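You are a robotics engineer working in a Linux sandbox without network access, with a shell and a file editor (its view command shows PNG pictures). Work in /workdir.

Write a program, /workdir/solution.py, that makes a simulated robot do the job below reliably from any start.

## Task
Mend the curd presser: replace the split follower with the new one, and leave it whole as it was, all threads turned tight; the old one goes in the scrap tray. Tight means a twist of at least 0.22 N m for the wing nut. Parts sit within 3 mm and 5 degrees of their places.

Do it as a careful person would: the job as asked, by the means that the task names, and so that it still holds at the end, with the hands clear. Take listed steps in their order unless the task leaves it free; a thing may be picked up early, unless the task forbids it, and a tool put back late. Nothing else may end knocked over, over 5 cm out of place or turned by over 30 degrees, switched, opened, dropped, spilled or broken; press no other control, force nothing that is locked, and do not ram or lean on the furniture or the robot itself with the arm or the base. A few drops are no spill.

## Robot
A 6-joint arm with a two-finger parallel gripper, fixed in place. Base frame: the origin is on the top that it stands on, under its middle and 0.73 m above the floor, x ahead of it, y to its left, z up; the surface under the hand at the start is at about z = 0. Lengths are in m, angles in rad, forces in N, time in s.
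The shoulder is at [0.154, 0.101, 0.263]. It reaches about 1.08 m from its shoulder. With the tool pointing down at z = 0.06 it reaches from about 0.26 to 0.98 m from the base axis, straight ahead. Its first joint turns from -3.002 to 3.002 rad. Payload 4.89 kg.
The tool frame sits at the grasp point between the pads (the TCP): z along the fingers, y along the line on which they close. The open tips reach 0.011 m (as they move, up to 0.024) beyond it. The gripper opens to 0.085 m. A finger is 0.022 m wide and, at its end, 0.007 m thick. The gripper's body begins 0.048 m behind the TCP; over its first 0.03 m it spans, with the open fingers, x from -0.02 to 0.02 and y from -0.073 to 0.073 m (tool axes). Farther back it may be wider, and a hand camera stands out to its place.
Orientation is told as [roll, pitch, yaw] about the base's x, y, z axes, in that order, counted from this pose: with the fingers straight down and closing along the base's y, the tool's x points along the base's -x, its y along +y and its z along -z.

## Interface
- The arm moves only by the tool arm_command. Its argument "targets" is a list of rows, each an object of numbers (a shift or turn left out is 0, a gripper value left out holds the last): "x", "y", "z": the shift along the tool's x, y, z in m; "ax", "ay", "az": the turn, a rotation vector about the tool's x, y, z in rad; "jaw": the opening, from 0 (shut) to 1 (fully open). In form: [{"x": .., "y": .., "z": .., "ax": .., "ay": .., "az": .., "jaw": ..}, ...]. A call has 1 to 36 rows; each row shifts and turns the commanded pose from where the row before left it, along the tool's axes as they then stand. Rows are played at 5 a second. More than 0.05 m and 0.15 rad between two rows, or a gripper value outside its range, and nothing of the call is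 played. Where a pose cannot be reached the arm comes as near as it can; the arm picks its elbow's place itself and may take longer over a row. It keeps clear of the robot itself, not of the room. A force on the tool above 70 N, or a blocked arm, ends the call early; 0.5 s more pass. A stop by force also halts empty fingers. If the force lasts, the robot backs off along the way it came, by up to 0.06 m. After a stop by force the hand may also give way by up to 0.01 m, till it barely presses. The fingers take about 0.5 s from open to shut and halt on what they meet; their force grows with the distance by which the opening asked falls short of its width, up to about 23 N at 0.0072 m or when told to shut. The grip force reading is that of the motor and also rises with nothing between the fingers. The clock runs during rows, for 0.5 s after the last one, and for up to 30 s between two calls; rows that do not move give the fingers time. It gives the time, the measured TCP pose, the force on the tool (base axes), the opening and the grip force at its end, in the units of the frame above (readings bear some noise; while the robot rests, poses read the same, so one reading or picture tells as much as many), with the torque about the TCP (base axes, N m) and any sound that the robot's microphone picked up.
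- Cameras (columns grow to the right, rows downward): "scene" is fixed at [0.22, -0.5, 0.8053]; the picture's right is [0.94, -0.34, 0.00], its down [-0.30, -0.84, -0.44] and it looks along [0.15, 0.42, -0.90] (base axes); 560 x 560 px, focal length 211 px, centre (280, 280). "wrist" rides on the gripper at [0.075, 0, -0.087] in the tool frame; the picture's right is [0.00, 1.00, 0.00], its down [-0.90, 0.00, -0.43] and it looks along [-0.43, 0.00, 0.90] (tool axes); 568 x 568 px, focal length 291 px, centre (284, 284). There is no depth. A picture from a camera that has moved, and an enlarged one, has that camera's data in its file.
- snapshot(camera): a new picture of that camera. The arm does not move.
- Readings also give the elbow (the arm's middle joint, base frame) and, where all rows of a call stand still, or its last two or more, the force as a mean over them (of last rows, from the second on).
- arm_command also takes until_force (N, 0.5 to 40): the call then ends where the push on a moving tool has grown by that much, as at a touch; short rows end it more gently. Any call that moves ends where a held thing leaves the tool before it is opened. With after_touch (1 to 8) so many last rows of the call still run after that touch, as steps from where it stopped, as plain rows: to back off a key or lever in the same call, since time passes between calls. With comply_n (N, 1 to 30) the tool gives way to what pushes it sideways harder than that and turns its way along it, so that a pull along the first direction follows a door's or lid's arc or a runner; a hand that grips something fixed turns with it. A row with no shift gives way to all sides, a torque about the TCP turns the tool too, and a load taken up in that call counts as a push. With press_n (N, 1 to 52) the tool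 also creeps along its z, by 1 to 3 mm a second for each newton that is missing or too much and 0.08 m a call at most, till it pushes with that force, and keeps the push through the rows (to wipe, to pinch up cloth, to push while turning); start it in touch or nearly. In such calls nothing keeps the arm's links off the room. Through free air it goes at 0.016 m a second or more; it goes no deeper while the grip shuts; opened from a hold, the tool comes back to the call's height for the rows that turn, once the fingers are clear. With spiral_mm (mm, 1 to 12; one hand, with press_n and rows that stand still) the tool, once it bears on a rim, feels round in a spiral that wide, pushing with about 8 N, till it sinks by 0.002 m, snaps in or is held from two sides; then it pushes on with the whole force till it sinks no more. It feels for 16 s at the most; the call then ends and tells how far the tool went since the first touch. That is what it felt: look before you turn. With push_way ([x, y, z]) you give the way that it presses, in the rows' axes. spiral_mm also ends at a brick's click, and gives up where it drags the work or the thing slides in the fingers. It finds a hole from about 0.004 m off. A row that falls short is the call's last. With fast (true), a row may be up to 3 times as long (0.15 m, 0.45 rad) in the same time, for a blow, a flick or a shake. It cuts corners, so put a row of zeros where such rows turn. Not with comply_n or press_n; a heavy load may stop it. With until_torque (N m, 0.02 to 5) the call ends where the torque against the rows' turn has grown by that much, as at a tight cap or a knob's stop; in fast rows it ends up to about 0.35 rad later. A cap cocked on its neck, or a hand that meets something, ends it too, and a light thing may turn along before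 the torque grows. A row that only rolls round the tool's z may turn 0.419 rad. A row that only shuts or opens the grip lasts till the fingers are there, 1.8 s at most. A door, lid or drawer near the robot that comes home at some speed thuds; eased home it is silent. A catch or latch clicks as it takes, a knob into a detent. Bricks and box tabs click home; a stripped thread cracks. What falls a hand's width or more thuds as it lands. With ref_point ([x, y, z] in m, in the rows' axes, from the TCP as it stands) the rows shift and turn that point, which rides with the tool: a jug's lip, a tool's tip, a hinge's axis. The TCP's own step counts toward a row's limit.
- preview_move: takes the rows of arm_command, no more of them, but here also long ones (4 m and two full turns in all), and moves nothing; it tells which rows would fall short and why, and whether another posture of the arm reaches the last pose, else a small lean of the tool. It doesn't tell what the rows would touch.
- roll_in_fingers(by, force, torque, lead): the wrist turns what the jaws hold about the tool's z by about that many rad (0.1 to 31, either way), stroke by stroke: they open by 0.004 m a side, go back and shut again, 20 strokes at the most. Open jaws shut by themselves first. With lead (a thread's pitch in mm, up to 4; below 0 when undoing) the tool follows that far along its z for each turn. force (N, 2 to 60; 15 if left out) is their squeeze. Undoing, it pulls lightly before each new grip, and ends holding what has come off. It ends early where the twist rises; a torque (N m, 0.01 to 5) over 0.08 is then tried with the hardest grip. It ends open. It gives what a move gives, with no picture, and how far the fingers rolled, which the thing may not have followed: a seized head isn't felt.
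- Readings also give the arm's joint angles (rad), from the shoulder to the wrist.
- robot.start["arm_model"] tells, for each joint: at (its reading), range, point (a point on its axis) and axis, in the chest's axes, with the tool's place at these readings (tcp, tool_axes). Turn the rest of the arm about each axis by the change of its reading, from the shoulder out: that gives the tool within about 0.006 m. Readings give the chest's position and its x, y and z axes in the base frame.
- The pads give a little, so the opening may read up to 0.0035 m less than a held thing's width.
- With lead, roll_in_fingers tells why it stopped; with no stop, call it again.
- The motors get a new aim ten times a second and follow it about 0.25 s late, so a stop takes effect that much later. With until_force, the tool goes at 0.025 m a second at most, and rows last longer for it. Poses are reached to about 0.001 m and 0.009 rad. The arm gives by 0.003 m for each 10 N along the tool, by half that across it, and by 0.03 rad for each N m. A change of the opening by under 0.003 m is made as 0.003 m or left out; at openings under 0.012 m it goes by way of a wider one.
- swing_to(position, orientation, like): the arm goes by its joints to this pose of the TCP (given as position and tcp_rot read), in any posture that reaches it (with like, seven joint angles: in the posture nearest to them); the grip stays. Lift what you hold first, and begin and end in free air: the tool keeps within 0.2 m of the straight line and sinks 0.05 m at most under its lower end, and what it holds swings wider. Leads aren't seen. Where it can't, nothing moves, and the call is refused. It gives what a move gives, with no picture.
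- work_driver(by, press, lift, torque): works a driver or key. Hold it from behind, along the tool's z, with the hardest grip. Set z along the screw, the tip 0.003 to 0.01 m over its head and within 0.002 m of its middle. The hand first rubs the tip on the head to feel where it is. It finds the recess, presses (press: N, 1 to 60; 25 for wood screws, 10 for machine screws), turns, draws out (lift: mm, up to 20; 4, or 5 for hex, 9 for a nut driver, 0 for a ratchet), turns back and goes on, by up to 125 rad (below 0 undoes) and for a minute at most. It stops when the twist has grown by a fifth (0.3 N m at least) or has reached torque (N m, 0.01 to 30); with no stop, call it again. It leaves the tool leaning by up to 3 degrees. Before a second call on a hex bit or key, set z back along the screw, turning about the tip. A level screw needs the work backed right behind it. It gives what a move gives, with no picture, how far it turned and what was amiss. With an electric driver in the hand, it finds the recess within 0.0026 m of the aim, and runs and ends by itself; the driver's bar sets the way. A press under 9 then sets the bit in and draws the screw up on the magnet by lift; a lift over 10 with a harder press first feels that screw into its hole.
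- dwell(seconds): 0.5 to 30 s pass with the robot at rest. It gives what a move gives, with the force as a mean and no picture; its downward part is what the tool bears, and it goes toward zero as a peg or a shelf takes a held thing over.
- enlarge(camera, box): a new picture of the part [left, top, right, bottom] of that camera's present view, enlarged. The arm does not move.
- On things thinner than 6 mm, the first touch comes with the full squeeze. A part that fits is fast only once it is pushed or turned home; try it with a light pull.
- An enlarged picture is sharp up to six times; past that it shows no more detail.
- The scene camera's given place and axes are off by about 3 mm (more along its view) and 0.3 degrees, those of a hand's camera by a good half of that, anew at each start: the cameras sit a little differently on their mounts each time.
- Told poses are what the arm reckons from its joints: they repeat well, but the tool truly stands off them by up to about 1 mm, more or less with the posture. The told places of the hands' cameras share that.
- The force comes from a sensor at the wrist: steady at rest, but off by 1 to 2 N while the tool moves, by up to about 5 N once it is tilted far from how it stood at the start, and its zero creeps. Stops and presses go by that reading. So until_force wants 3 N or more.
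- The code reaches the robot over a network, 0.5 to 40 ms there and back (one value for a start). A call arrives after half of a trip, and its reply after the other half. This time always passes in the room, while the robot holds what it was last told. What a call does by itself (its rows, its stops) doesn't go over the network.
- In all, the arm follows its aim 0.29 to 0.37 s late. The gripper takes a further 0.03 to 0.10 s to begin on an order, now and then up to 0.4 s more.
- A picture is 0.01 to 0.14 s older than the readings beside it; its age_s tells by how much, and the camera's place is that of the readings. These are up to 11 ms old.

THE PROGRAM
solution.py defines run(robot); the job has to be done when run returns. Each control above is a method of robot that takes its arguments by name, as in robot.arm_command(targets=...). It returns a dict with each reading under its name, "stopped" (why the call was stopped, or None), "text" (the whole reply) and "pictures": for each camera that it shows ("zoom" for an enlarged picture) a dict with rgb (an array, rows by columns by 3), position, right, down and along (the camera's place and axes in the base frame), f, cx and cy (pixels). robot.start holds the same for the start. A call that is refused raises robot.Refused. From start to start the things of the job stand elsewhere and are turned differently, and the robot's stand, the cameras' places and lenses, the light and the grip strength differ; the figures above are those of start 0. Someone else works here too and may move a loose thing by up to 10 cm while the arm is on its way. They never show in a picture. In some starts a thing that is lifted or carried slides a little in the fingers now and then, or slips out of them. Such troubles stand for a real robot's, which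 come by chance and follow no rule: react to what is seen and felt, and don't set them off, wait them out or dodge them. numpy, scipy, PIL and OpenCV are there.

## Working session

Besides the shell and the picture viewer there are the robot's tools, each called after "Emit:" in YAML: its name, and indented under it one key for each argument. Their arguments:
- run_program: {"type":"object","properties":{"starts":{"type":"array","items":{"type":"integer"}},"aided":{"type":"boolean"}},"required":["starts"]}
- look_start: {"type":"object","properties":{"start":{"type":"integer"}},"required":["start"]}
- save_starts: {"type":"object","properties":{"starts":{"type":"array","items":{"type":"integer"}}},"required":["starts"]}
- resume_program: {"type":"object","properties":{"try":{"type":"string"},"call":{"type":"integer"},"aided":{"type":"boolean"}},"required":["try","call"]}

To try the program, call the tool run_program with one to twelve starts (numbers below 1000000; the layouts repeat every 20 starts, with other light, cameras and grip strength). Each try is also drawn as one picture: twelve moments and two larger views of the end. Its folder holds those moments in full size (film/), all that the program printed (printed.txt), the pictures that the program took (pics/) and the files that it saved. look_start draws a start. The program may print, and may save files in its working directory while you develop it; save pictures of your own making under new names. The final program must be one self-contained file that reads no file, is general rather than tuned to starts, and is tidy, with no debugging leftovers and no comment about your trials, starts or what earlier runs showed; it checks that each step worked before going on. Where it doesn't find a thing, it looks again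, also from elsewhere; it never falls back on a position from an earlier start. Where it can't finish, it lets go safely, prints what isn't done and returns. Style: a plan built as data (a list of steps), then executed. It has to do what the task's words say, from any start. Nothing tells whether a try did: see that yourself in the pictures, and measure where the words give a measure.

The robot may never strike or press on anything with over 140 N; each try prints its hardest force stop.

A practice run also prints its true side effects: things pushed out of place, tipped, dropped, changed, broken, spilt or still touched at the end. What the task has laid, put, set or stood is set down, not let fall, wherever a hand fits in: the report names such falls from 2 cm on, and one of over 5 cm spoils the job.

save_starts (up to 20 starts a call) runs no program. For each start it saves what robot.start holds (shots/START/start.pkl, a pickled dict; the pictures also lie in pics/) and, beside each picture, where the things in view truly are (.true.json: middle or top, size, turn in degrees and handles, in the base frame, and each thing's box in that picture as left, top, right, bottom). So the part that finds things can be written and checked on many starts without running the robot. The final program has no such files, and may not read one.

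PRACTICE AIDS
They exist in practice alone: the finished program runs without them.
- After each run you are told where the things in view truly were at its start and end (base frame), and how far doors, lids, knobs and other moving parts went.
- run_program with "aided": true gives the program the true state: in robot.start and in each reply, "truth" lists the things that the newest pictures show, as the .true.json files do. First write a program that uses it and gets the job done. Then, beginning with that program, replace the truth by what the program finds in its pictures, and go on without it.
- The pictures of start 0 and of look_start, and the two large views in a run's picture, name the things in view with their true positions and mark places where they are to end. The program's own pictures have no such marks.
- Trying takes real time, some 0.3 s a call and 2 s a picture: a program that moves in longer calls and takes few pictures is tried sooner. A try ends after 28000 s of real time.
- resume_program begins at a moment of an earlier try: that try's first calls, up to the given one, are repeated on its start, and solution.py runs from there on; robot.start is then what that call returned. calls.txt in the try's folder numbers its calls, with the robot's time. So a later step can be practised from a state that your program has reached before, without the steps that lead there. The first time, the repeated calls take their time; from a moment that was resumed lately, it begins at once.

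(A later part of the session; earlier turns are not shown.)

```bash
cd /workdir && for s in 14 16 6; do echo "== $s"; grep -B22 "Could not" runs/018_start$s/log.txt | grep -E "FIT|DROP|tray_floor" | cut -c1-190;  grep -E "tray_floor|FIT.* tray" runs/018_start$s/log.txt | tail -12| cut -c1-190; done
```

```text
== 14
315 preview_move tray_floor.travel.reaches every row is in reach
316 t441.1 tray_floor.travel.move n5 p 477.0 -310.2 260.8 r -3 -2 -1572 j7 0.67 F[0.1, 0.5, -0.4] Tz-0.01 g35.9  
317 t442.1 tray_floor.look.pause n0 p 477.0 -310.1 260.5 r -3 -2 -1571 j7 0.67 F[0.1, 0.6, -0.2] Tz-0.01 g35.9  
318 snapshot tray_floor.look.picture 
   FIT29 tray search.sight.best_fit none of 0
319 preview_move tray_floor.travel.reaches every row is in reach
320 t444.3 tray_floor.travel.move n6 p 337.1 -309.5 260.9 r -3 -2 -1571 j7 0.40 F[-0.3, 0.2, -0.7] Tz-0.02 g35.9  
321 t445.3 tray_floor.look.pause n0 p 337.1 -309.5 260.6 r -3 -2 -1571 j7 0.40 F[-0.3, 0.0, -0.8] Tz-0.01 g35.9  
322 snapshot tray_floor.look.picture 
   FIT30 tray search.sight.best_fit s0.40 of1 (404.9 -207.0 0.0 y89.7 p0.0 r0.0)  TRUE [405, -250] z0 y-90.0 t0
## DROP split follower at rel [54.0, -90.0, 366.0] in set_down.travel.move
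286 snapshot tray_floor.look.picture 
   FIT24 tray search.sight.best_fit s0.94 of1 (406.7 -249.9 0.0 y89.8 p0.0 r0.0)  TRUE [405, -250] z0 y-90.0 t0
315 preview_move tray_floor.travel.reaches every row is in reach
316 t441.1 tray_floor.travel.move n5 p 477.0 -310.2 260.8 r -3 -2 -1572 j7 0.67 F[0.1, 0.5, -0.4] Tz-0.01 g35.9  
317 t442.1 tray_floor.look.pause n0 p 477.0 -310.1 260.5 r -3 -2 -1571 j7 0.67 F[0.1, 0.6, -0.2] Tz-0.01 g35.9  
318 snapshot tray_floor.look.picture 
   FIT29 tray search.sight.best_fit none of 0
319 preview_move tray_floor.travel.reaches every row is in reach
320 t444.3 tray_floor.travel.move n6 p 337.1 -309.5 260.9 r -3 -2 -1571 j7 0.40 F[-0.3, 0.2, -0.7] Tz-0.02 g35.9  
321 t445.3 tray_floor.look.pause n0 p 337.1 -309.5 260.6 r -3 -2 -1571 j7 0.40 F[-0.3, 0.0, -0.8] Tz-0.01 g35.9  
322 snapshot tray_floor.look.picture 
   FIT30 tray search.sight.best_fit s0.40 of1 (404.9 -207.0 0.0 y89.7 p0.0 r0.0)  TRUE [405, -250] z0 y-90.0 t0
== 16
365 preview_move tray_floor.travel.reaches every row is in reach
366 t508.1 tray_floor.travel.move n6 p 476.1 -259.7 259.8 r 0 -4 -1567 j7 0.73 F[-0.2, -0.6, -0.5] Tz-0.01 g35.3  
367 t509.1 tray_floor.look.pause n0 p 476.0 -259.6 260.0 r 0 -4 -1566 j7 0.73 F[-0.3, -0.5, -0.5] Tz-0.01 g35.3  
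368 snapshot tray_floor.look.picture 
   FIT33 tray search.sight.best_fit none of 0
369 preview_move tray_floor.travel.reaches every row is in reach
370 t511.3 tray_floor.travel.move n6 p 336.2 -259.8 259.9 r 0 -4 -1566 j7 0.45 F[-0.1, -0.6, -1.2] Tz0.0 g35.3  
371 t512.4 tray_floor.look.pause n0 p 336.5 -259.7 259.7 r 0 -4 -1566 j7 0.45 F[-0.2, -0.8, -1.4] Tz0.01 g35.3  
372 snapshot tray_floor.look.picture 
   FIT34 tray search.sight.best_fit s0.25 of1 (407.5 -168.4 0.0 y90.1 p0.0 r0.0)  TRUE [407, -200] z0 y-90.0 t0
## DROP split follower at rel [-134.0, 23.0, 318.0] in free_places.travel.move
319 snapshot tray_floor.look.picture 
   FIT26 tray search.sight.best_fit s0.94 of1 (406.5 -199.7 0.0 y90.1 p0.0 r0.0)  TRUE [405, -200] z0 y-90.0 t0
365 preview_move tray_floor.travel.reaches every row is in reach
366 t508.1 tray_floor.travel.move n6 p 476.1 -259.7 259.8 r 0 -4 -1567 j7 0.73 F[-0.2, -0.6, -0.5] Tz-0.01 g35.3  
367 t509.1 tray_floor.look.pause n0 p 476.0 -259.6 260.0 r 0 -4 -1566 j7 0.73 F[-0.3, -0.5, -0.5] Tz-0.01 g35.3  
368 snapshot tray_floor.look.picture 
   FIT33 tray search.sight.best_fit none of 0
369 preview_move tray_floor.travel.reaches every row is in reach
370 t511.3 tray_floor.travel.move n6 p 336.2 -259.8 259.9 r 0 -4 -1566 j7 0.45 F[-0.1, -0.6, -1.2] Tz0.0 g35.3  
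371 t512.4 tray_floor.look.pause n0 p 336.5 -259.7 259.7 r 0 -4 -1566 j7 0.45 F[-0.2, -0.8, -1.4] Tz0.01 g35.3  
372 snapshot tray_floor.look.picture 
   FIT34 tray search.sight.best_fit s0.25 of1 (407.5 -168.4 0.0 y90.1 p0.0 r0.0)  TRUE [407, -200] z0 y-90.0 t0
== 6
368 preview_move tray_floor.travel.reaches every row is in reach
369 t502.5 tray_floor.travel.move n13 p 358.5 375.5 260.3 r 3 1 5 j7 0.61 F[0.4, 0.1, -1.8] Tz0.0 g35.7  
370 t503.5 tray_floor.look.pause n0 p 358.5 375.5 260.4 r 3 0 5 j7 0.61 F[0.3, 0.1, -1.7] Tz-0.01 g35.7  
371 snapshot tray_floor.look.picture 
   FIT36 tray search.sight.best_fit s0.31 of1 (328.3 305.1 0.0 y0.2 p0.0 r0.0)  TRUE [300, 305] z0 y0.0 t0
372 preview_move tray_floor.travel.reaches every row is in reach
373 t505.8 tray_floor.travel.move n6 p 358.3 235.5 260.4 r -2 -2 -2 j7 0.31 F[0.6, 0.2, -1.5] Tz0.0 g35.7  
374 t506.9 tray_floor.look.pause n0 p 358.3 235.5 260.1 r -2 -2 -2 j7 0.31 F[0.7, 0.4, -1.7] Tz-0.01 g35.7  
375 snapshot tray_floor.look.picture 
   FIT37 tray search.sight.best_fit s0.43 of1 (269.5 305.1 0.0 y0.1 p0.0 r0.0)  TRUE [300, 305] z0 y0.0 t0
## DROP split follower at rel [21.0, -38.0, 397.0] in set_down.travel.move
343 snapshot tray_floor.look.picture 
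   FIT32 tray search.sight.best_fit s0.95 of1 (299.1 305.3 0.0 y0.0 p0.0 r0.0)  TRUE [300, 305] z0 y0.0 t0
368 preview_move tray_floor.travel.reaches every row is in reach
369 t502.5 tray_floor.travel.move n13 p 358.5 375.5 260.3 r 3 1 5 j7 0.61 F[0.4, 0.1, -1.8] Tz0.0 g35.7  
370 t503.5 tray_floor.look.pause n0 p 358.5 375.5 260.4 r 3 0 5 j7 0.61 F[0.3, 0.1, -1.7] Tz-0.01 g35.7  
371 snapshot tray_floor.look.picture 
   FIT36 tray search.sight.best_fit s0.31 of1 (328.3 305.1 0.0 y0.2 p0.0 r0.0)  TRUE [300, 305] z0 y0.0 t0
372 preview_move tray_floor.travel.reaches every row is in reach
373 t505.8 tray_floor.travel.move n6 p 358.3 235.5 260.4 r -2 -2 -2 j7 0.31 F[0.6, 0.2, -1.5] Tz0.0 g35.7  
374 t506.9 tray_floor.look.pause n0 p 358.3 235.5 260.1 r -2 -2 -2 j7 0.31 F[0.7, 0.4, -1.7] Tz-0.01 g35.7  
375 snapshot tray_floor.look.picture 
   FIT37 tray search.sight.best_fit s0.43 of1 (269.5 305.1 0.0 y0.1 p0.0 r0.0)  TRUE [300, 305] z0 y0.0 t0
```

```bash
cd /workdir/dev; ls -la; wc -l p*.py; cat build.sh; cat p1_vision.py
```

```text
total 208
drwxr-xr-x 2 agent agent  4096 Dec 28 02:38 .
drwxr-xr-x 7 agent agent  4096 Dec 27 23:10 ..
-rw-r--r-- 1 agent agent  2877 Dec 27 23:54 base.py
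-rwxr-xr-x 1 agent agent   269 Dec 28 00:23 build.sh
-rw-r--r-- 1 agent agent   642 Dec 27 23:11 mont.py
-rw-r--r-- 1 agent agent 18100 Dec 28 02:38 p1_vision.py
-rw-r--r-- 1 agent agent  8176 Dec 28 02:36 p2_seek.py
-rw-r--r-- 1 agent agent  8267 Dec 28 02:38 p3_arm.py
-rw-r--r-- 1 agent agent 32445 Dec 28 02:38 p4_job.py
-rw-r--r-- 1 agent agent  4300 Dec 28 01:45 p9_dev.py
-rw-r--r-- 1 agent agent   523 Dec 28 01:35 stats.py
-rw-r--r-- 1 agent agent   723 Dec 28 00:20 t_bench.py
-rw-r--r-- 1 agent agent  1519 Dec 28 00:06 t_cal.py
-rw-r--r-- 1 agent agent   744 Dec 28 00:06 t_cal2.py
-rw-r--r-- 1 agent agent  1176 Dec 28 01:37 t_cal3.py
-rw-r--r-- 1 agent agent   607 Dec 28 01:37 t_cal4.py
-rw-r--r-- 1 agent agent  1018 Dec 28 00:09 t_col.py
-rw-r--r-- 1 agent agent  4820 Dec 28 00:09 t_dims.py
-rw-r--r-- 1 agent agent  1391 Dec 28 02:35 t_edges.py
-rw-r--r-- 1 agent agent   703 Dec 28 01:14 t_fits.py
-rw-r--r-- 1 agent agent  1402 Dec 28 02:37 t_fol.py
-rw-r--r-- 1 agent agent   821 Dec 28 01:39 t_ground.py
-rw-r--r-- 1 agent agent   934 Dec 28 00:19 t_leaf.py
-rw-r--r-- 1 agent agent   788 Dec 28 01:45 t_lying.py
-rw-r--r-- 1 agent agent  1262 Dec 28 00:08 t_off.py
-rw-r--r-- 1 agent agent   811 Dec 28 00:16 t_seek.py
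-rw-r--r-- 1 agent agent  1461 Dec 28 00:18 t_seek2.py
-rw-r--r-- 1 agent agent   458 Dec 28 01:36 t_show.py
-rw-r--r-- 1 agent agent   581 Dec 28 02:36 t_supp.py
-rw-r--r-- 1 agent agent   905 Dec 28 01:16 t_tray.py
-rw-r--r-- 1 agent agent  2110 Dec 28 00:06 tools.py
-rw-r--r-- 1 agent agent  1028 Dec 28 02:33 wring.py
-rw-r--r-- 1 agent agent  1833 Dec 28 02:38 x_drops.py
-rw-r--r-- 1 agent agent  2517 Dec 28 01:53 x_rescue.py
-rw-r--r-- 1 agent agent  1464 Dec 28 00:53 x_thread.py
-rw-r--r-- 1 agent agent  1708 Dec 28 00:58 x_thread2.py
  443 p1_vision.py
  177 p2_seek.py
  187 p3_arm.py
  687 p4_job.py
   75 p9_dev.py
 1569 total
#!/bin/bash
# build.sh [extra parts...]
cd /workdir/dev; cat p1_vision.py p2_seek.py p3_arm.py p4_job.py "$@" > ../solution.py; python3 -c "import ast;ast.parse(open('/workdir/solution.py').read())"; python3 -m pyflakes ../solution.py 2>/dev/null; wc -l ../solution.py
"""Mend the curd presser: swap its split follower for the new one and close it up again.

Things are found by fitting their known shapes to the edges in the pictures. All poses are
4 x 4 matrices in the base frame, unless a name says otherwise; lengths are in metres.
"""
import contextlib
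import copy
import functools
import itertools
import math

import cv2
import numpy as np
from scipy.ndimage import distance_transform_edt, gaussian_filter
from scipy.spatial import ConvexHull
from scipy.spatial.distance import cdist
from scipy.spatial.transform import Rotation

PI = math.pi
MM = 0.001
UP = np.array([0.0, 0.0, 1.0])
QUADRANTS = ((1, 1), (-1, 1), (-1, -1), (1, -1))


class Trouble(Exception):
    """A step did not work out and cannot be put right."""


# ------------------------------------------------------------------------------------ poses

def shift(x=0.0, y=0.0, z=0.0):
    pose = np.eye(4)
    pose[:3, 3] = x, y, z
    return pose


def turn(x=0.0, y=0.0, z=0.0):
    pose = np.eye(4)
    pose[:3, :3] = Rotation.from_rotvec([x, y, z]).as_matrix()
    return pose


def nudge(six):
    """The small motion given by three shifts and a rotation vector."""
    return shift(*six[:3]) @ turn(*six[3:])


def apply(pose, points):
    return np.asarray(points) @ pose[:3, :3].T + pose[:3, 3]


def inverse(pose):
    return np.linalg.inv(pose)


def heading(pose):
    return math.atan2(pose[1, 0], pose[0, 0])


def tilt(pose):
    return math.acos(min(1.0, max(-1.0, pose[2, 2])))


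def upright(pose):
    return tilt(pose) < 0.3


def wrap(angle, period=2 * PI):
    return (angle + period / 2) % period - period / 2


def level(position, yaw):
    return shift(*position) @ turn(z=yaw)


def at_height(pose, z):
    return shift(z=z - pose[2, 3]) @ pose


def first(pair):
    return pair[0]


def apart(one, other):
    """The level distance between two poses."""
    return float(np.linalg.norm(one[:2, 3] - other[:2, 3]))


# ----------------------------------------------------------------------------------- shapes

class Shape:
    """Convex solids, and points along their edges: place, direction and the two face normals."""

    def __init__(self, solids=(), edges=(), rounded=()):
        self.solids = list(solids)
        self.edges = np.array(edges, float).reshape(-1, 4, 3)
        self.rounded = np.array(rounded, bool)
        self.planes = [np.unique(ConvexHull(s).equations.round(7), axis=0) for s in self.solids]

    def __add__(self, other):
        return Shape(self.solids + other.solids, np.concatenate([self.edges, other.edges]),
                     np.concatenate([self.rounded, other.rounded]))

    def at(self, pose):
        edges = self.edges @ pose[:3, :3].T
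        edges[:, 0] += pose[:3, 3]
        return Shape([apply(pose, s) for s in self.solids], edges, self.rounded)

    def corners(self):
        return np.concatenate(self.solids)

    def hides(self, eye, points):
        """Which of the points lie in a solid or behind one, seen from the eye."""
        hidden = np.zeros(len(points), bool)
        for planes in self.planes:
            start = planes[:, :3] @ eye + planes[:, 3] + 0.2 * MM
            end = points @ planes[:, :3].T + planes[:, 3] + 0.2 * MM
            cut = start / np.where(np.abs(start - end) < 1e-12, 1e-12, start - end)
            enter = np.where(start > 0, cut, 0.0).max(axis=1)
            leave = np.where(end > 0, cut, 1.0).min(axis=1)
            hidden |= (enter < leave) & ~((start > 0) & (end > 0)).any(axis=1)
        return hidden

    def meets(self, points, margin):
        """Whether any of the points lies within about `margin` of a solid."""
        return any(((points @ planes[:, :3].T + planes[:, 3]).max(axis=1) < margin).any()
                   for planes in self.planes)

    def visible(self, eye):
        """The points and directions of the edges that show from the eye."""
        facing = np.einsum("ijk,ik->ij", self.edges[:, 2:], eye - self.edges[:, 0]) > 0
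        edges = self.edges[np.where(self.rounded, facing.sum(axis=1) == 1, facing.any(axis=1))]
        edges = edges[~self.hides(eye, edges[:, 0])]
        return edges[:, 0], edges[:, 1]


def prism(foot, top, spacing):
    """The solid between two matching polygons, with edge points about `spacing` apart."""
    foot, top = np.array(foot, float), np.array(top, float)
    middle = (foot.mean(axis=0) + top.mean(axis=0)) / 2

    def normal(a, b, c):
        n = np.cross(b - a, c - a)
        return n / np.linalg.norm(n) * np.sign(n @ (a - middle))

    sides = [normal(foot[i - 1], foot[i], top[i]) for i in range(len(foot))]
    edges, rounded = [], []
    for i, side in enumerate(sides):
        for a, b, face in ((foot[i - 1], foot[i], normal(*foot[:3])),
                           (top[i - 1], top[i], normal(*top[:3])),
                           (foot[i - 1], top[i - 1], sides[i - 1])):
            length = np.linalg.norm(b - a)
            count = max(1, round(length / spacing))
            for part in (np.arange(count) + 0.5) / count:
                edges.append([a + part * (b - a), (b - a) / length, side, face])
                rounded.append(side @ face > 0.95)
    return Shape([np.concatenate([foot, top])], edges, rounded)


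def block(length, width, low, high, spacing=1.0):
    outline = [(i * length / 2, j * width / 2, 0) for i, j in QUADRANTS]
    return prism(outline + low * UP, outline + high * UP, spacing)


def circle(radius, z, count):
    angles = np.arange(count) * 2 * PI / count
    return np.stack([radius * np.cos(angles), radius * np.sin(angles), np.full(count, z)], axis=1)


def drum(foot_radius, top_radius, low, high, spacing, count=48):
    return prism(circle(foot_radius, low, count), circle(top_radius, high, count), spacing)


def smoothed(shape):
    """The shape with all its edges rounded, so that only its outline shows."""
    return Shape(shape.solids, shape.edges, [True] * len(shape.edges))


def pan(length, width, height, corner, flare, spacing):
    """A block with round corners that widens towards its top."""
    arc = circle(1, 0, 16)[:5]
    outline = [apply(turn(z=k * PI / 2), arc) for k in range(4)]
    middles = [(i * (length / 2 - corner), j * (width / 2 - corner), 0) for i, j in QUADRANTS]
    foot, top = (np.concatenate([way * radius + middle for way, middle in zip(outline, middles)])
                 for radius in (corner - flare, corner))
    return prism(foot, top + height * UP, spacing)


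def rim(radius, z, count, facing=1):
    """The round edge of a hole in a level face."""
    edges = [[p, np.cross(UP, p) / radius, facing * UP, facing * UP]
             for p in circle(radius, z, count)]
    return Shape([], edges, [False] * count)


def both_ends(shape):
    return shape + shape.at(turn(z=PI))


STUD_X = 0.085           # the studs stand this far from the presser's middle
STUD_TOP = 0.1745
BOARD_TOP = 0.024
BOARD_EDGE = 0.020       # the height at which its rounded edge shows
MOULD_TOP = 0.099
CURD_TOP = 0.072
BAR_FOOT = 0.138
NUT_SEAT = 0.156
THREAD = 0.0072          # how far a nut travels between its seat and the thread's start
PITCH = 0.00125
TRAY_FLOOR = 0.004

WING_OUTLINE = ((6, 9), (13, 21), (19.6, 21), (20.9, 13), (13.8, 4.2), (6, 2))
WING = prism([(x * MM, -1.9 * MM, z * MM) for x, z in WING_OUTLINE],
             [(x * MM, 1.9 * MM, z * MM) for x, z in WING_OUTLINE], 1.5 * MM)
NUT = (drum(0.009, 0.0075, 0, 0.011, 1.5 * MM, 36) + both_ends(WING)
       + rim(0.0044, 0.011, 24) + rim(0.0044, 0, 24, -1))
BAR = block(0.216, 0.036, 0, 0.018, 4 * MM) + both_ends(
    (rim(0.0053, 0.018, 20) + rim(0.0053, 0, 20, -1)).at(shift(STUD_X)))
FOLLOWER = smoothed(drum(0.0499, 0.0499, 0.001, 0.0125, 5 * MM, 64)
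                    + drum(0.0176, 0.0176, 0.012, 0.0655, 5 * MM))
TRAY = smoothed(pan(0.1685, 0.1485, 0.029, 0.012, 0.002, 8 * MM))
STUD = drum(0.004, 0.004, BOARD_TOP, STUD_TOP - 0.003, 8 * MM, 20) + drum(
    0.0033, 0.0031, STUD_TOP - 0.003, STUD_TOP, 3 * MM, 20)
STUDS = both_ends(STUD.at(shift(STUD_X)))
MOULD = drum(0.055, 0.055, BOARD_TOP, MOULD_TOP, 6 * MM, 64) + rim(0.052, MOULD_TOP, 64)
MOULD_WALL = sum((block(0.004, 0.022, BOARD_TOP, MOULD_TOP + MM).at(turn(z=k * PI / 8) @ shift(0.0535))
                  for k in range(16)), Shape())
BOARD = block(0.230, 0.150, 0, BOARD_EDGE, 5 * MM)
PRESSER = (BOARD + STUDS + MOULD + BAR.at(shift(z=BAR_FOOT))
           + both_ends(NUT.at(shift(STUD_X, 0, NUT_SEAT))))

FINGER_HALF = 0.011      # half a finger's width
FULL_GAP = 0.085


def tip_reach(gap):
    """How far the fingertips reach beyond the TCP at this opening."""
    return math.sqrt(0.057 ** 2 - (gap / 2 - 0.0052) ** 2) - 0.033


def gripper(gap):
    """Blocks, in the hand's frame, that cover what the gripper hides from its camera."""
    tip = -tip_reach(gap)
    finger = block(0.025, 0.017, tip - MM, tip + 0.045).at(shift(y=gap / 2 + 0.0075))
    link = block(0.040, 0.060, tip + 0.036, 0.090).at(shift(y=gap / 2 + 0.026))
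    return both_ends(finger + link) + block(0.046, 0.150, 0.046, 0.150)


@functools.lru_cache
def whole_hand(opening):
    """The gripper at this opening, with its camera and the wrist."""
    return (gripper(opening * FULL_GAP) + block(0.155, 0.040, 0.083, 0.130).at(shift(-0.022))
            + drum(0.042, 0.042, 0.078, 0.240, 1.0, 12))


# --------------------------------------------------------------------------------- pictures

def told_camera(picture):
    axes = np.column_stack([picture["right"], picture["down"], picture["along"]])
    camera = shift(*picture["position"])
    camera[:3, :3] = Rotation.from_matrix(axes).as_matrix()
    return camera


class View:
    """A picture, the pose of its camera, and the solids that stand in its way."""

    def __init__(self, picture, camera=None, screen=Shape()):
        self.rgb = np.asarray(picture["rgb"], np.float32)[..., :3]
        self.focal = picture["f"]
        self.centre = np.array([picture["cx"], picture["cy"]]) - 0.5
        self.told = self.camera = told_camera(picture) if camera is None else camera
        self.screen = screen
        self.smooth = cv2.GaussianBlur(self.rgb, (0, 0), 0.8)
        self.tone = np.log(self.smooth + 25.0)

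    @property
    def eye(self):
        return self.camera[:3, 3]

    def project(self, points, camera=None):
        camera = self.camera if camera is None else camera
        local = (np.asarray(points) - camera[:3, 3]) @ camera[:3, :3]
        return self.centre + self.focal * local[..., :2] / np.maximum(local[..., 2:], 1e-3)

    def ground(self, pixel, z):
        """Where the ray through a pixel meets the height z; None if it does not."""
        ray = self.camera[:3, :3] @ np.append((np.asarray(pixel) - self.centre) / self.focal, 1)
        return self.eye + ray * (z - self.eye[2]) / ray[2] if ray[2] < -0.05 else None

    def scale(self, point):
        """Pixels for each metre at this point."""
        return self.focal / max(0.02, (point - self.eye) @ self.camera[:3, 2])

    def shows(self, points, margin=3):
        pixels = self.project(points)
        inside = (pixels > margin) & (pixels < np.array(self.rgb.shape[1::-1]) - 1 - margin)
        return inside.all(axis=1) & ~self.screen.hides(self.eye, points)

    def tinted(self, tint):
        """The same view, with edges only where `tint(rgb)` changes."""
        view = copy.copy(self)
        view.tone = np.repeat(tint(self.smooth)[..., None], 3, axis=2)
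        return view

    def paint(self, likeness, unknown):
        """The picture's `likeness`, with the value `unknown` where the screen hides the scene."""
        height, width = likeness.shape
        pixels = np.stack(np.meshgrid(np.arange(2, width, 4), np.arange(2, height, 4)), axis=-1)
        rays = np.insert((pixels.reshape(-1, 2) - self.centre) / self.focal, 2, 1, axis=1)
        hidden = self.screen.hides(self.eye, apply(self.camera, rays)).reshape(pixels.shape[:2])
        hidden = cv2.resize(hidden.astype(np.uint8), (width, height), interpolation=cv2.INTER_NEAREST)
        return np.where(hidden, np.float32(unknown), likeness.astype(np.float32))


def sample(image, pixels):
    pixels = pixels.astype(np.float32)
    return cv2.remap(image, pixels[..., 0], pixels[..., 1], cv2.INTER_LINEAR,
                     borderMode=cv2.BORDER_REPLICATE)


def match_edges(view, shape, pose, reach):
    """Looks across each visible edge, up to `reach` metres, for the picture's own edge.

    Gives the edge points (in the shape's frame), their normals in the picture, the pixels
    found and a weight, which is 0 where there was no edge to be seen.
    """
    points, directions = shape.visible(apply(inverse(pose), view.eye))
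    shown = view.shows(apply(pose, points))
    points, directions = points[shown], directions[shown]
    if not len(points):
        return points, np.zeros((0, 2)), np.zeros((0, 2)), np.zeros(0)
    pixels = view.project(apply(pose, points))
    along = view.project(apply(pose, points + 1e-4 * directions)) - pixels
    along /= np.linalg.norm(along, axis=1, keepdims=True) + 1e-12
    across = along[:, ::-1] * [1, -1]
    span = int(np.clip(reach * view.scale(pose[:3, 3]), 3, 60))
    steps = np.arange(-span - 2, span + 3)
    lines = pixels[:, None] + steps[:, None] * across[:, None]
    profile = sum(sample(view.tone, lines + k * along[:, None]) for k in (-1.5, 0, 1.5)) / 3
    slope = np.linalg.norm(profile[:, 2:] - profile[:, :-2], axis=2) / 2
    inner = slope[:, 1:-1]
    peaks = (inner >= slope[:, :-2]) & (inner > slope[:, 2:])
    nearness = np.exp(-1.5 * (steps[2:-2] / span) ** 2)
    best = np.argmax(peaks * np.sqrt(inner) * nearness, axis=1)
    rows = np.arange(len(best))
    left, peak, right = (slope[rows, best + k] for k in range(3))
    offset = best - span + np.clip(0.5 * (left - right) / (left - 2 * peak + right - 1e-9), -1, 1)
    weight = np.clip((peak - 0.02) / 0.06, 0, 1) * peaks[rows, best]
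    return points, across, pixels + offset[:, None] * across, weight


def adjust(views, shape, model, spread, reaches, start=0.0):
    """Fits the numbers of `model(numbers, view) -> (pose, camera)` to the views' edges.

    `spread` tells how far each number may be expected from 0; `reaches` narrows the search.
    """
    spread = np.array(spread, float)
    unit = np.eye(len(spread))
    scaled = start / np.where(spread > 0, spread, np.inf)
    for reach in np.repeat(reaches, 2):
        misses, slopes, weights, slacks = [], [], [], []
        for view in views:
            pose, view.camera = model(scaled * spread, view)
            points, across, found, weight = match_edges(view, shape, pose, reach)
            tried = [model((scaled + step) * spread, view) for step in (0, *(0.01 * unit))]
            miss = np.array([((view.project(apply(there, points), camera) - found) * across).sum(1)
                             for there, camera in tried])
            misses.append(miss[0])
            slopes.append((miss[1:] - miss[0]).T / 0.01)
            weights.append(weight)
            slacks.append(np.full(len(weight), max(0.6, 0.4 * reach * view.scale(pose[:3, 3]))))
        miss, slope, weight, slack = map(np.concatenate, (misses, slopes, weights, slacks))
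        step = np.zeros(len(spread))
        for _ in range(6):
            trust = weight / (slack ** 2 + (miss + slope @ step) ** 2)
            step = -np.linalg.solve(slope.T * trust @ slope + unit, slope.T * trust @ miss + scaled)
        scaled += step
    return scaled * spread


LIKELY, BELIEVED, SURE = 0.50, 0.62, 0.80    # grades of support


def support(view, shape, pose):
    """The share of the shape's visible edges that lie on an edge of the picture."""
    points, across, found, weight = match_edges(view, shape, pose, 0)
    if len(points) < 25:
        return 0.0
    pixels, scale = view.project(apply(pose, points)), view.scale(pose[:3, 3])
    miss = np.abs(((pixels - found) * across).sum(axis=1))
    crowding = (cdist(pixels, pixels) < MM * scale).sum(axis=1)
    good = np.minimum(1, 2 * weight) * (miss < np.clip(0.5 * MM * scale, 1.2, 2.5))
    return float(np.average(good, weights=1 / crowding))


def fit(view, shape, pose, spread, reaches, axes=np.eye(4)):
    """Refines a pose; `spread` holds its three shifts and three turns along `axes`."""
    pivot = axes.copy()
    pivot[:3, 3] = apply(pose, shape.corners().mean(axis=0))
    rest = inverse(pivot) @ pose

    def model(six, seen):
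        return pivot @ nudge(six) @ rest, seen.camera

    return model(adjust([view], shape, model, spread, reaches), view)[0]


def best_fit(view, shape, guesses, spread, reaches, axes=np.eye(4)):
    """Refines guesses until one fits very well; gives the best one's support and pose."""
    best = 0.0, None
    for guess in guesses:
        pose = fit(view, shape, guess, spread, reaches, axes)
        best = max(best, (support(view, shape, pose), pose), key=first)
        if best[0] > SURE:
            break
    return best


def calibrate(views, presser):
    """Fits the presser's pose and the hand camera's mount to views from several sides.

    Gives the fit's support, the pose and the mount's correction.
    """
    def model(numbers, view):
        return (presser @ shift(*numbers[:2]) @ turn(z=numbers[2]), view.told @ nudge(numbers[3:]))

    def grade(numbers):
        for view in views:
            pose, view.camera = model(numbers, view)
        return np.mean([support(view, PRESSER, pose) for view in views])

    spread = [0.01, 0.01, 0.05, 2 * MM, 2 * MM, 3 * MM, 0.004, 0.004, 0.004]
    bare = BOARD + MOULD + BAR.at(shift(z=BAR_FOOT))
    best = np.zeros(len(spread))
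    for number in (5, 0, 4, 3, 1, 5):
        starts = [best + step * np.eye(len(spread))[number] for step in (-3 * MM, 3 * MM)]
        rough = [adjust(views, bare, model, spread,
                        (8 * MM, 5 * MM, 3 * MM), start) for start in starts]
        fine = [adjust(views, PRESSER, model, spread, (3 * MM, 2 * MM, 1.5 * MM, MM), start)
                for start in rough]
        best = max([best] + fine, key=grade)
    return grade(best), model(best, views[0])[0], nudge(best[3:])
```

```bash
cd /workdir/dev; cat p2_seek.py
```

```text
# ---------------------------------------------------------------------------------- colours

def ramp(values, low, high):
    return np.clip((values - low) / (high - low), 0, 1)


def warmth(rgb):
    return (rgb[..., 0] - rgb[..., 2]) / (rgb.sum(axis=-1) + 30)


def redness(rgb):
    return (rgb[..., 0] - rgb[..., 1]) / (rgb.sum(axis=-1) + 30)


def red(rgb):
    return ramp(redness(rgb), 0.24, 0.36)


def brown(rgb):
    """How much a colour is like wood or brass, as against the blue bench and the red tray."""
    return ramp(warmth(rgb), 0.04, 0.14) * (1 - red(rgb))


def look_up(image, pixels, outside=0.0):
    columns, rows = np.moveaxis(np.rint(np.clip(pixels, -1, 1e4)).astype(int), -1, 0)
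    inside = (columns >= 0) & (columns < image.shape[1]) & (rows >= 0) & (rows < image.shape[0])
    return np.where(inside, image[rows * inside, columns * inside], outside)


def lattice(centre, radius, step):
    line = np.arange(-radius, radius + step / 2, step)
    x, y = np.meshgrid(centre[0] + line, centre[1] + line)
    return np.stack([x, y, np.zeros_like(x)], axis=-1)


class Kind:
    """What a thing looks like.

    `period` is the turn after which it looks the same (0: round), `margin` the band of ground
    that should show round it, and `toppled` holds the tips and rolls at which it can lie.
    """

    def __init__(self, shape, colour, period, margin, toppled=(), coloured=None, by_colour=False):
        self.shape, self.colour, self.period, self.margin = shape, colour, period, margin
        self.by_colour = by_colour
        self.rests = [np.eye(4)] + [self.lying(*angles) for angles in toppled]
        mixes = np.random.default_rng(0)
        self.inner = np.concatenate([
            mixes.dirichlet(np.full(len(solid), 1.5 / len(solid)), 24) @ solid
            for solid in (coloured or shape).solids])

    def lying(self, tip, roll):
        pose = turn(y=math.radians(roll)) @ turn(x=math.radians(tip))
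        corners = apply(pose, self.shape.corners())
        return shift(*-corners.mean(axis=0)[:2], -corners[:, 2].min()) @ pose

    def surround(self, rest):
        """Evenly spaced points on the ground round the thing, when it lies in the pose `rest`."""
        corners = apply(rest, self.shape.corners())
        ways = circle(1, 0, 72)
        ring = corners[np.argmax(corners @ ways.T, axis=0)] + self.margin * ways
        ring[:, 2] = corners[:, 2].min()
        ring = np.concatenate([ring, ring[:1]])
        way = np.cumsum(np.linalg.norm(np.diff(ring, axis=0, prepend=ring[:1]), axis=1))
        stops = np.linspace(0, way[-1], 48, endpoint=False)
        return np.stack([np.interp(stops, way, column) for column in ring.T], axis=1)

    def places(self, centre, radius):
        """Points on the bench round `centre`, close enough together to find the thing."""
        return lattice(centre, radius, self.margin / 3).reshape(-1, 3)

    def spread(self, across, turned):
        """How far a thing that stands on a known level may be off its guessed pose."""
        return across, across, 0, 0, 0, turned


PRESSER_KIND = Kind(PRESSER, brown, PI, 0.025, coloured=BAR.at(shift(z=BAR_FOOT)) + both_ends(
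    block(0.050, 0.150, 0, BOARD_EDGE).at(shift(0.090))))
TRAY_KIND = Kind(TRAY, red, PI, 0.012, by_colour=True, coloured=both_ends(
    block(0.004, 0.130, 0.02, 0.028).at(shift(0.080))
    + block(0.150, 0.004, 0.02, 0.028).at(shift(y=0.070))))
FOLLOWER_KIND = Kind(FOLLOWER, brown, 0, 0.012, toppled=[(121, 0)])
BAR_KIND = Kind(BAR, brown, PI, 0.012)
NUT_KIND = Kind(NUT, brown, PI, 0.007, toppled=[(125, 0), (92, 19), (92, -19)])


def best_places(kind, places, rest, score, least, count):
    """The poses among `places` with the highest `score(turned rest)`, well apart from each other."""
    period = kind.period if upright(rest) else 2 * PI
    yaws = np.arange(0, period, PI / 18) if period else [0.0]
    scores = np.array([score(turn(z=yaw)) for yaw in yaws])
    found = []
    while len(found) < count and scores.size and scores.max() > least:
        row, column = np.unravel_index(scores.argmax(), scores.shape)
        found.append(level(places[column], yaws[row]) @ rest)
        alike = np.abs(wrap(np.subtract(yaws, yaws[row]))) < PI / 2 if period > PI else slice(None)
        scores[alike] *= np.linalg.norm(places - places[column], axis=1) > 3 * kind.margin
    return found


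def seek(view, kind, places, rest=np.eye(4), count=5):
    """The likeliest poses of a thing among `places`, by its colour and that of the ground."""
    likeness = view.paint(kind.colour(view.smooth), 0.5)
    inner, outer = apply(rest, kind.inner), kind.surround(rest)

    def share(points):
        return look_up(likeness, view.project(places[:, None] + points), 0.5).mean(axis=1)

    def score(turned):
        return share(apply(turned, inner)) * (1 - share(apply(turned, outer)))

    near = cv2.dilate(likeness, np.ones((7, 7), np.uint8))
    places = places[look_up(near, view.project(places + [0, 0, np.median(inner[:, 2])])) > 0.6]
    places = places[share(outer[::4]) < 0.7]
    return best_places(kind, places, rest, score, 0.45, count)


def seek_edges(view, kind, places, rest, count=2):
    """The likeliest poses of a thing among a few `places`, by its edges alone."""
    middle = places.mean(axis=0)
    across, down = (cv2.Sobel(view.tone, cv2.CV_32F, *order) / 8 for order in ((1, 0), (0, 1)))
    field = ((down - 1j * across) ** 2).sum(axis=2)      # its angle is twice the edge's
    field *= view.paint(ramp(np.abs(field) ** 0.5, 0.015, 0.05), 0) / (np.abs(field) + 1e-9)
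    blur = kind.margin / 7 * view.scale(middle)
    field = gaussian_filter(field, blur)

    def score(turned):
        pose = shift(*middle) @ turned @ rest
        points, ways = kind.shape.visible(apply(inverse(pose), view.eye))
        pixels = view.project(apply(pose, points))
        _, few = np.unique(pixels // (2.5 * blur), axis=0, return_index=True)
        ways = view.project(apply(pose, points + MM * ways))[few] - pixels[few]
        ways = np.exp(2j * np.arctan2(ways[:, 1], ways[:, 0]))
        found = look_up(field, view.project(places[:, None] + apply(turned @ rest, points[few])))
        lengthwise = (ways / ways.sum()).real > 0
        return np.minimum(*((found / ways).real @ group / max(1, group.sum())
                            for group in (lengthwise, ~lengthwise)))

    return best_places(kind, places, rest, score, 0.02, count)


def sight(view, kind, places, taken=()):
    """A thing's support and pose among `places`, but not at a `taken` pose."""
    seekers = [seek, seek_edges] if len(places) < 5000 else [seek]
    guesses = (pose for seeker in seekers for rest in kind.rests
               for pose in seeker(view, kind, places, rest)
               if all(np.linalg.norm((pose - other)[:3, 3]) > 0.018 for other in taken))
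    return best_fit(view.tinted(kind.colour) if kind.by_colour else view, kind.shape, guesses,
                    kind.spread(kind.margin, 0.2), kind.margin * np.array([0.6, 0.4, 0.2, 0.1]))


class Ground:
    """A map of the bare bench round a place, from one picture; x and y follow `frame`."""

    STEP = 0.005

    def __init__(self, view, frame, radius):
        self.frame, self.radius = frame, radius
        self.cells = lattice((0, 0), radius, self.STEP)
        blurred = cv2.GaussianBlur(view.rgb, (0, 0), 2.0)
        pixels = view.project(apply(frame, self.cells))
        warm = look_up(view.paint(warmth(blurred), np.nan), pixels, np.nan)
        light = look_up(blurred.sum(axis=-1), pixels)
        warm -= np.nanpercentile(warm, 30)
        light /= np.median(light[np.abs(warm) < 0.03])
        self.bare = (warm < np.where(light > 1.7, 0.07, 0.12)) & (light > 0.3)

    def mark(self, pose, radius, bare):
        place = apply(inverse(self.frame), pose[:3, 3])
        self.bare[np.linalg.norm((self.cells - place)[..., :2], axis=-1) < radius] = bare

    def room(self, points):
        """How far each point, given in the map's frame, is from all that is not bare."""
        distances = distance_transform_edt(self.bare) * self.STEP
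        return look_up(distances, (points[..., :2] + self.radius) / self.STEP)
```

```bash
cd /workdir/dev; cat p3_arm.py
```

```text
# ---------------------------------------------------------------------------------- the arm

TRAVEL = 0.26            # with the TCP this high, the hand and its load clear the presser
LOOKOUT = 0.36           # and this high, all else on the bench
TWIST_LIMIT = 2.85       # the last joint is kept within this angle
WRIST = shift(z=0.242)   # where the last two joints' axes cross, in the hand's frame
LEANS = (-0.79, 1.05)    # how far the hand can lean about its y with its fingertips on the bench


class Slipped(Exception):
    """What the fingers held has left them."""


class Arm:
    """Moves the hand, whose frame sits at the TCP with z up and x away from the camera."""

    def __init__(self, robot):
        self.robot = robot
        self.loaded = False
        self.read(robot.start)
        self.aim = self.hand
        model = robot.start["arm_model"]
        self.base = np.add(robot.start["chest position"], model["point"][0])[:2]
        self.offset = np.subtract(model["tcp"], model["point"][0]) @ model["axis"][1]
        self.mount = inverse(self.hand) @ told_camera(robot.start["pictures"]["wrist"])

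    def read(self, reply):
        self.hand = shift(*reply["position"])
        self.hand[:3, :3] = Rotation.from_euler("xyz", reply["tcp_rot"]).as_matrix()
        self.gap = reply["finger_gap"]
        self.joints = list(reply["joint angles"])
        self.torque = reply["torque"][2]
        if self.loaded and self.gap < 2 * MM:
            self.loaded = False
            self.aim = self.hand
            raise Slipped()

    def pause(self):
        self.read(self.robot.dwell(seconds=0.5))

    def radius(self, pose):
        return float(np.linalg.norm(pose[:2, 3] - self.base))

    def bearing(self, pose):
        """The first joint's angle with the hand at this pose."""
        x, y = pose[:2, 3] - self.base
        return math.atan2(y, x) - math.asin(self.offset / max(self.radius(pose), 0.2))

    def twist(self, pose):
        """The last joint's angle with the hand at this pose."""
        return wrap(self.joints[-1] + self.bearing(pose) - self.bearing(self.hand)
                    - heading(pose) + heading(self.hand))

    def easy(self, position, yaw=0.0, period=0):
        """The level hand at a position, turned to a like yaw that twists the wrist least."""
        twist = self.twist(level(position, yaw))
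        return level(position, yaw + twist - (wrap(twist, period) if period else 0))

    def suits(self, hand):
        """Whether the hand at this pose leaves the joints some way to go."""
        return abs(self.twist(hand)) < TWIST_LIMIT and 0.32 < self.radius(hand @ WRIST) < 0.84

    def elbows(self, hand):
        """Points along the links that carry the hand at this pose."""
        end = hand @ WRIST
        across = turn(z=self.bearing(end))[:3, 1]
        link = np.cross(across, hand[:3, 2])
        bend = end[:3, 3] - 0.1 * link / np.linalg.norm(link)
        return np.concatenate([np.linspace(end[:3, 3], bend, 3),
                               np.linspace(bend, bend - 0.13 * across, 4)])

    def clears(self, hand, opening, points):
        """Whether the hand at this pose, and its links, keep off the bench and the points."""
        elbows = self.elbows(hand)
        if elbows[:, 2].min() < 0.08 or (np.linalg.norm(points[:, None] - elbows, axis=2) < 0.07).any():
            return False
        return not whole_hand(opening).meets(apply(inverse(hand), points), 2 * MM)

    def rows(self, start, goal, step, angle=0.14):
        """Rows along the straight line, turning the way round that the wrist allows."""
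        yaw = (wrap(self.bearing(goal) - self.bearing(start))
               - self.twist(goal) + self.twist(start))
        leans = [Rotation.from_matrix((turn(z=-heading(pose)) @ pose)[:3, :3]).as_rotvec()
                 for pose in (start, goal)]
        way = goal[:3, 3] - start[:3, 3]
        count = max(1, math.ceil(np.linalg.norm(way) / step),
                    math.ceil((abs(yaw) + np.linalg.norm(leans[1] - leans[0])) / angle))
        poses = [level(start[:3, 3] + part * way, heading(start) + part * yaw)
                 @ turn(*(leans[0] + part * (leans[1] - leans[0])))
                 for part in np.linspace(0, 1, count + 1)]
        return [as_row(inverse(a) @ b) for a, b in zip(poses, poses[1:])]

    def play(self, rows, **options):
        """Plays rows; tells whether they ran to their end."""
        for done in range(0, len(rows), 36):
            batch = rows[done:done + 36]
            reply = self.robot.arm_command(targets=batch, **options)
            self.read(reply)
            if reply["stopped"] or "out of reach" in reply["text"]:
                self.aim = self.hand
                return False
            for row in batch:
                self.aim = self.aim @ from_row(row)
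        return True

    def reaches(self, *poses):
        """Whether the arm can go along straight lines through these poses."""
        legs = zip((self.aim,) + poses, poses)
        rows = [row for start, goal in legs for row in self.rows(start, goal, 1.0, 1.0)]
        return "fall short" not in self.robot.preview_move(targets=rows)["text"]

    def move(self, goal):
        if not self.play(self.rows(self.aim, goal, 0.025 if self.loaded else 0.04)):
            self.pause()
            raise Trouble("the arm was stopped on its way")

    def rise(self, z):
        if self.aim[2, 3] < z - MM:
            self.move(at_height(self.aim, z))

    def travel(self, goal):
        """Goes to a pose, over the top of things unless it is close by."""
        if apart(self.aim, goal) > 0.025 or abs(self.twist(goal) - self.twist(self.aim)) > 0.5:
            self.rise(TRAVEL)
            over = at_height(goal, max(TRAVEL, goal[2, 3]))
            if apart(self.aim, goal) < 0.025 or self.reaches(over):
                self.move(over)
            else:
                self.swing(at_height(goal, max(LOOKOUT, goal[2, 3])))
        if not np.allclose(self.aim, goal, atol=1e-5):
            self.move(goal)

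    def swing(self, goal):
        self.rise(LOOKOUT)
        angles = Rotation.from_matrix(goal[:3, :3]).as_euler("xyz")
        like = [self.bearing(goal)] + self.joints[1:-1] + [self.twist(goal)]
        try:
            reply = self.robot.swing_to(position=goal[:3, 3].tolist(), orientation=angles.tolist(),
                                        like=[float(angle) for angle in like])
        except self.robot.Refused:
            raise Trouble("the arm cannot get there") from None
        self.read(reply)
        self.aim = self.hand if reply["stopped"] else goal
        if reply["stopped"]:
            self.pause()
            raise Trouble("the arm was stopped on its way")

    def settle(self, goal, slack=0.9 * MM):
        """Goes to a pose close by, and trims it while the readings show it off by over `slack`."""
        self.move(goal)
        for _ in range(4):
            off = goal[:3, 3] - self.hand[:3, 3]
            lean = Rotation.from_matrix(self.hand[:3, :3].T @ goal[:3, :3]).as_rotvec()
            askew = np.linalg.norm(lean) > 0.014
            if np.linalg.norm(off * [1, 1, 0.6]) < slack and not askew:
                break
            self.aim = shift(*-0.6 * off) @ goal @ turn(*-0.7 * askew * lean)
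            self.move(goal)

    def feel(self, goal, force, step):
        """Goes to a pose till it meets something; tells whether it did."""
        start = self.aim
        if self.play(self.rows(start, goal, step), until_force=force):
            return False
        self.pause()
        way = goal[:3, 3] - start[:3, 3]
        self.aim = shift(*way * (way @ (self.hand - goal)[:3, 3]) / (way @ way)) @ goal
        return True

    def jaws(self, opening):
        self.loaded = False
        self.play([{"jaw": opening}])


def as_row(motion):
    """A motion along the hand's axes as a row along the tool's."""
    numbers = np.append(motion[:3, 3], Rotation.from_matrix(motion[:3, :3]).as_rotvec())
    return {name: float(sign * number) for (name, sign), number in zip(ROW_AXES.items(), numbers)}


def from_row(row):
    return nudge([sign * row.get(name, 0.0) for name, sign in ROW_AXES.items()])


ROW_AXES = {"x": -1, "y": 1, "z": -1, "ax": -1, "ay": 1, "az": -1}
```

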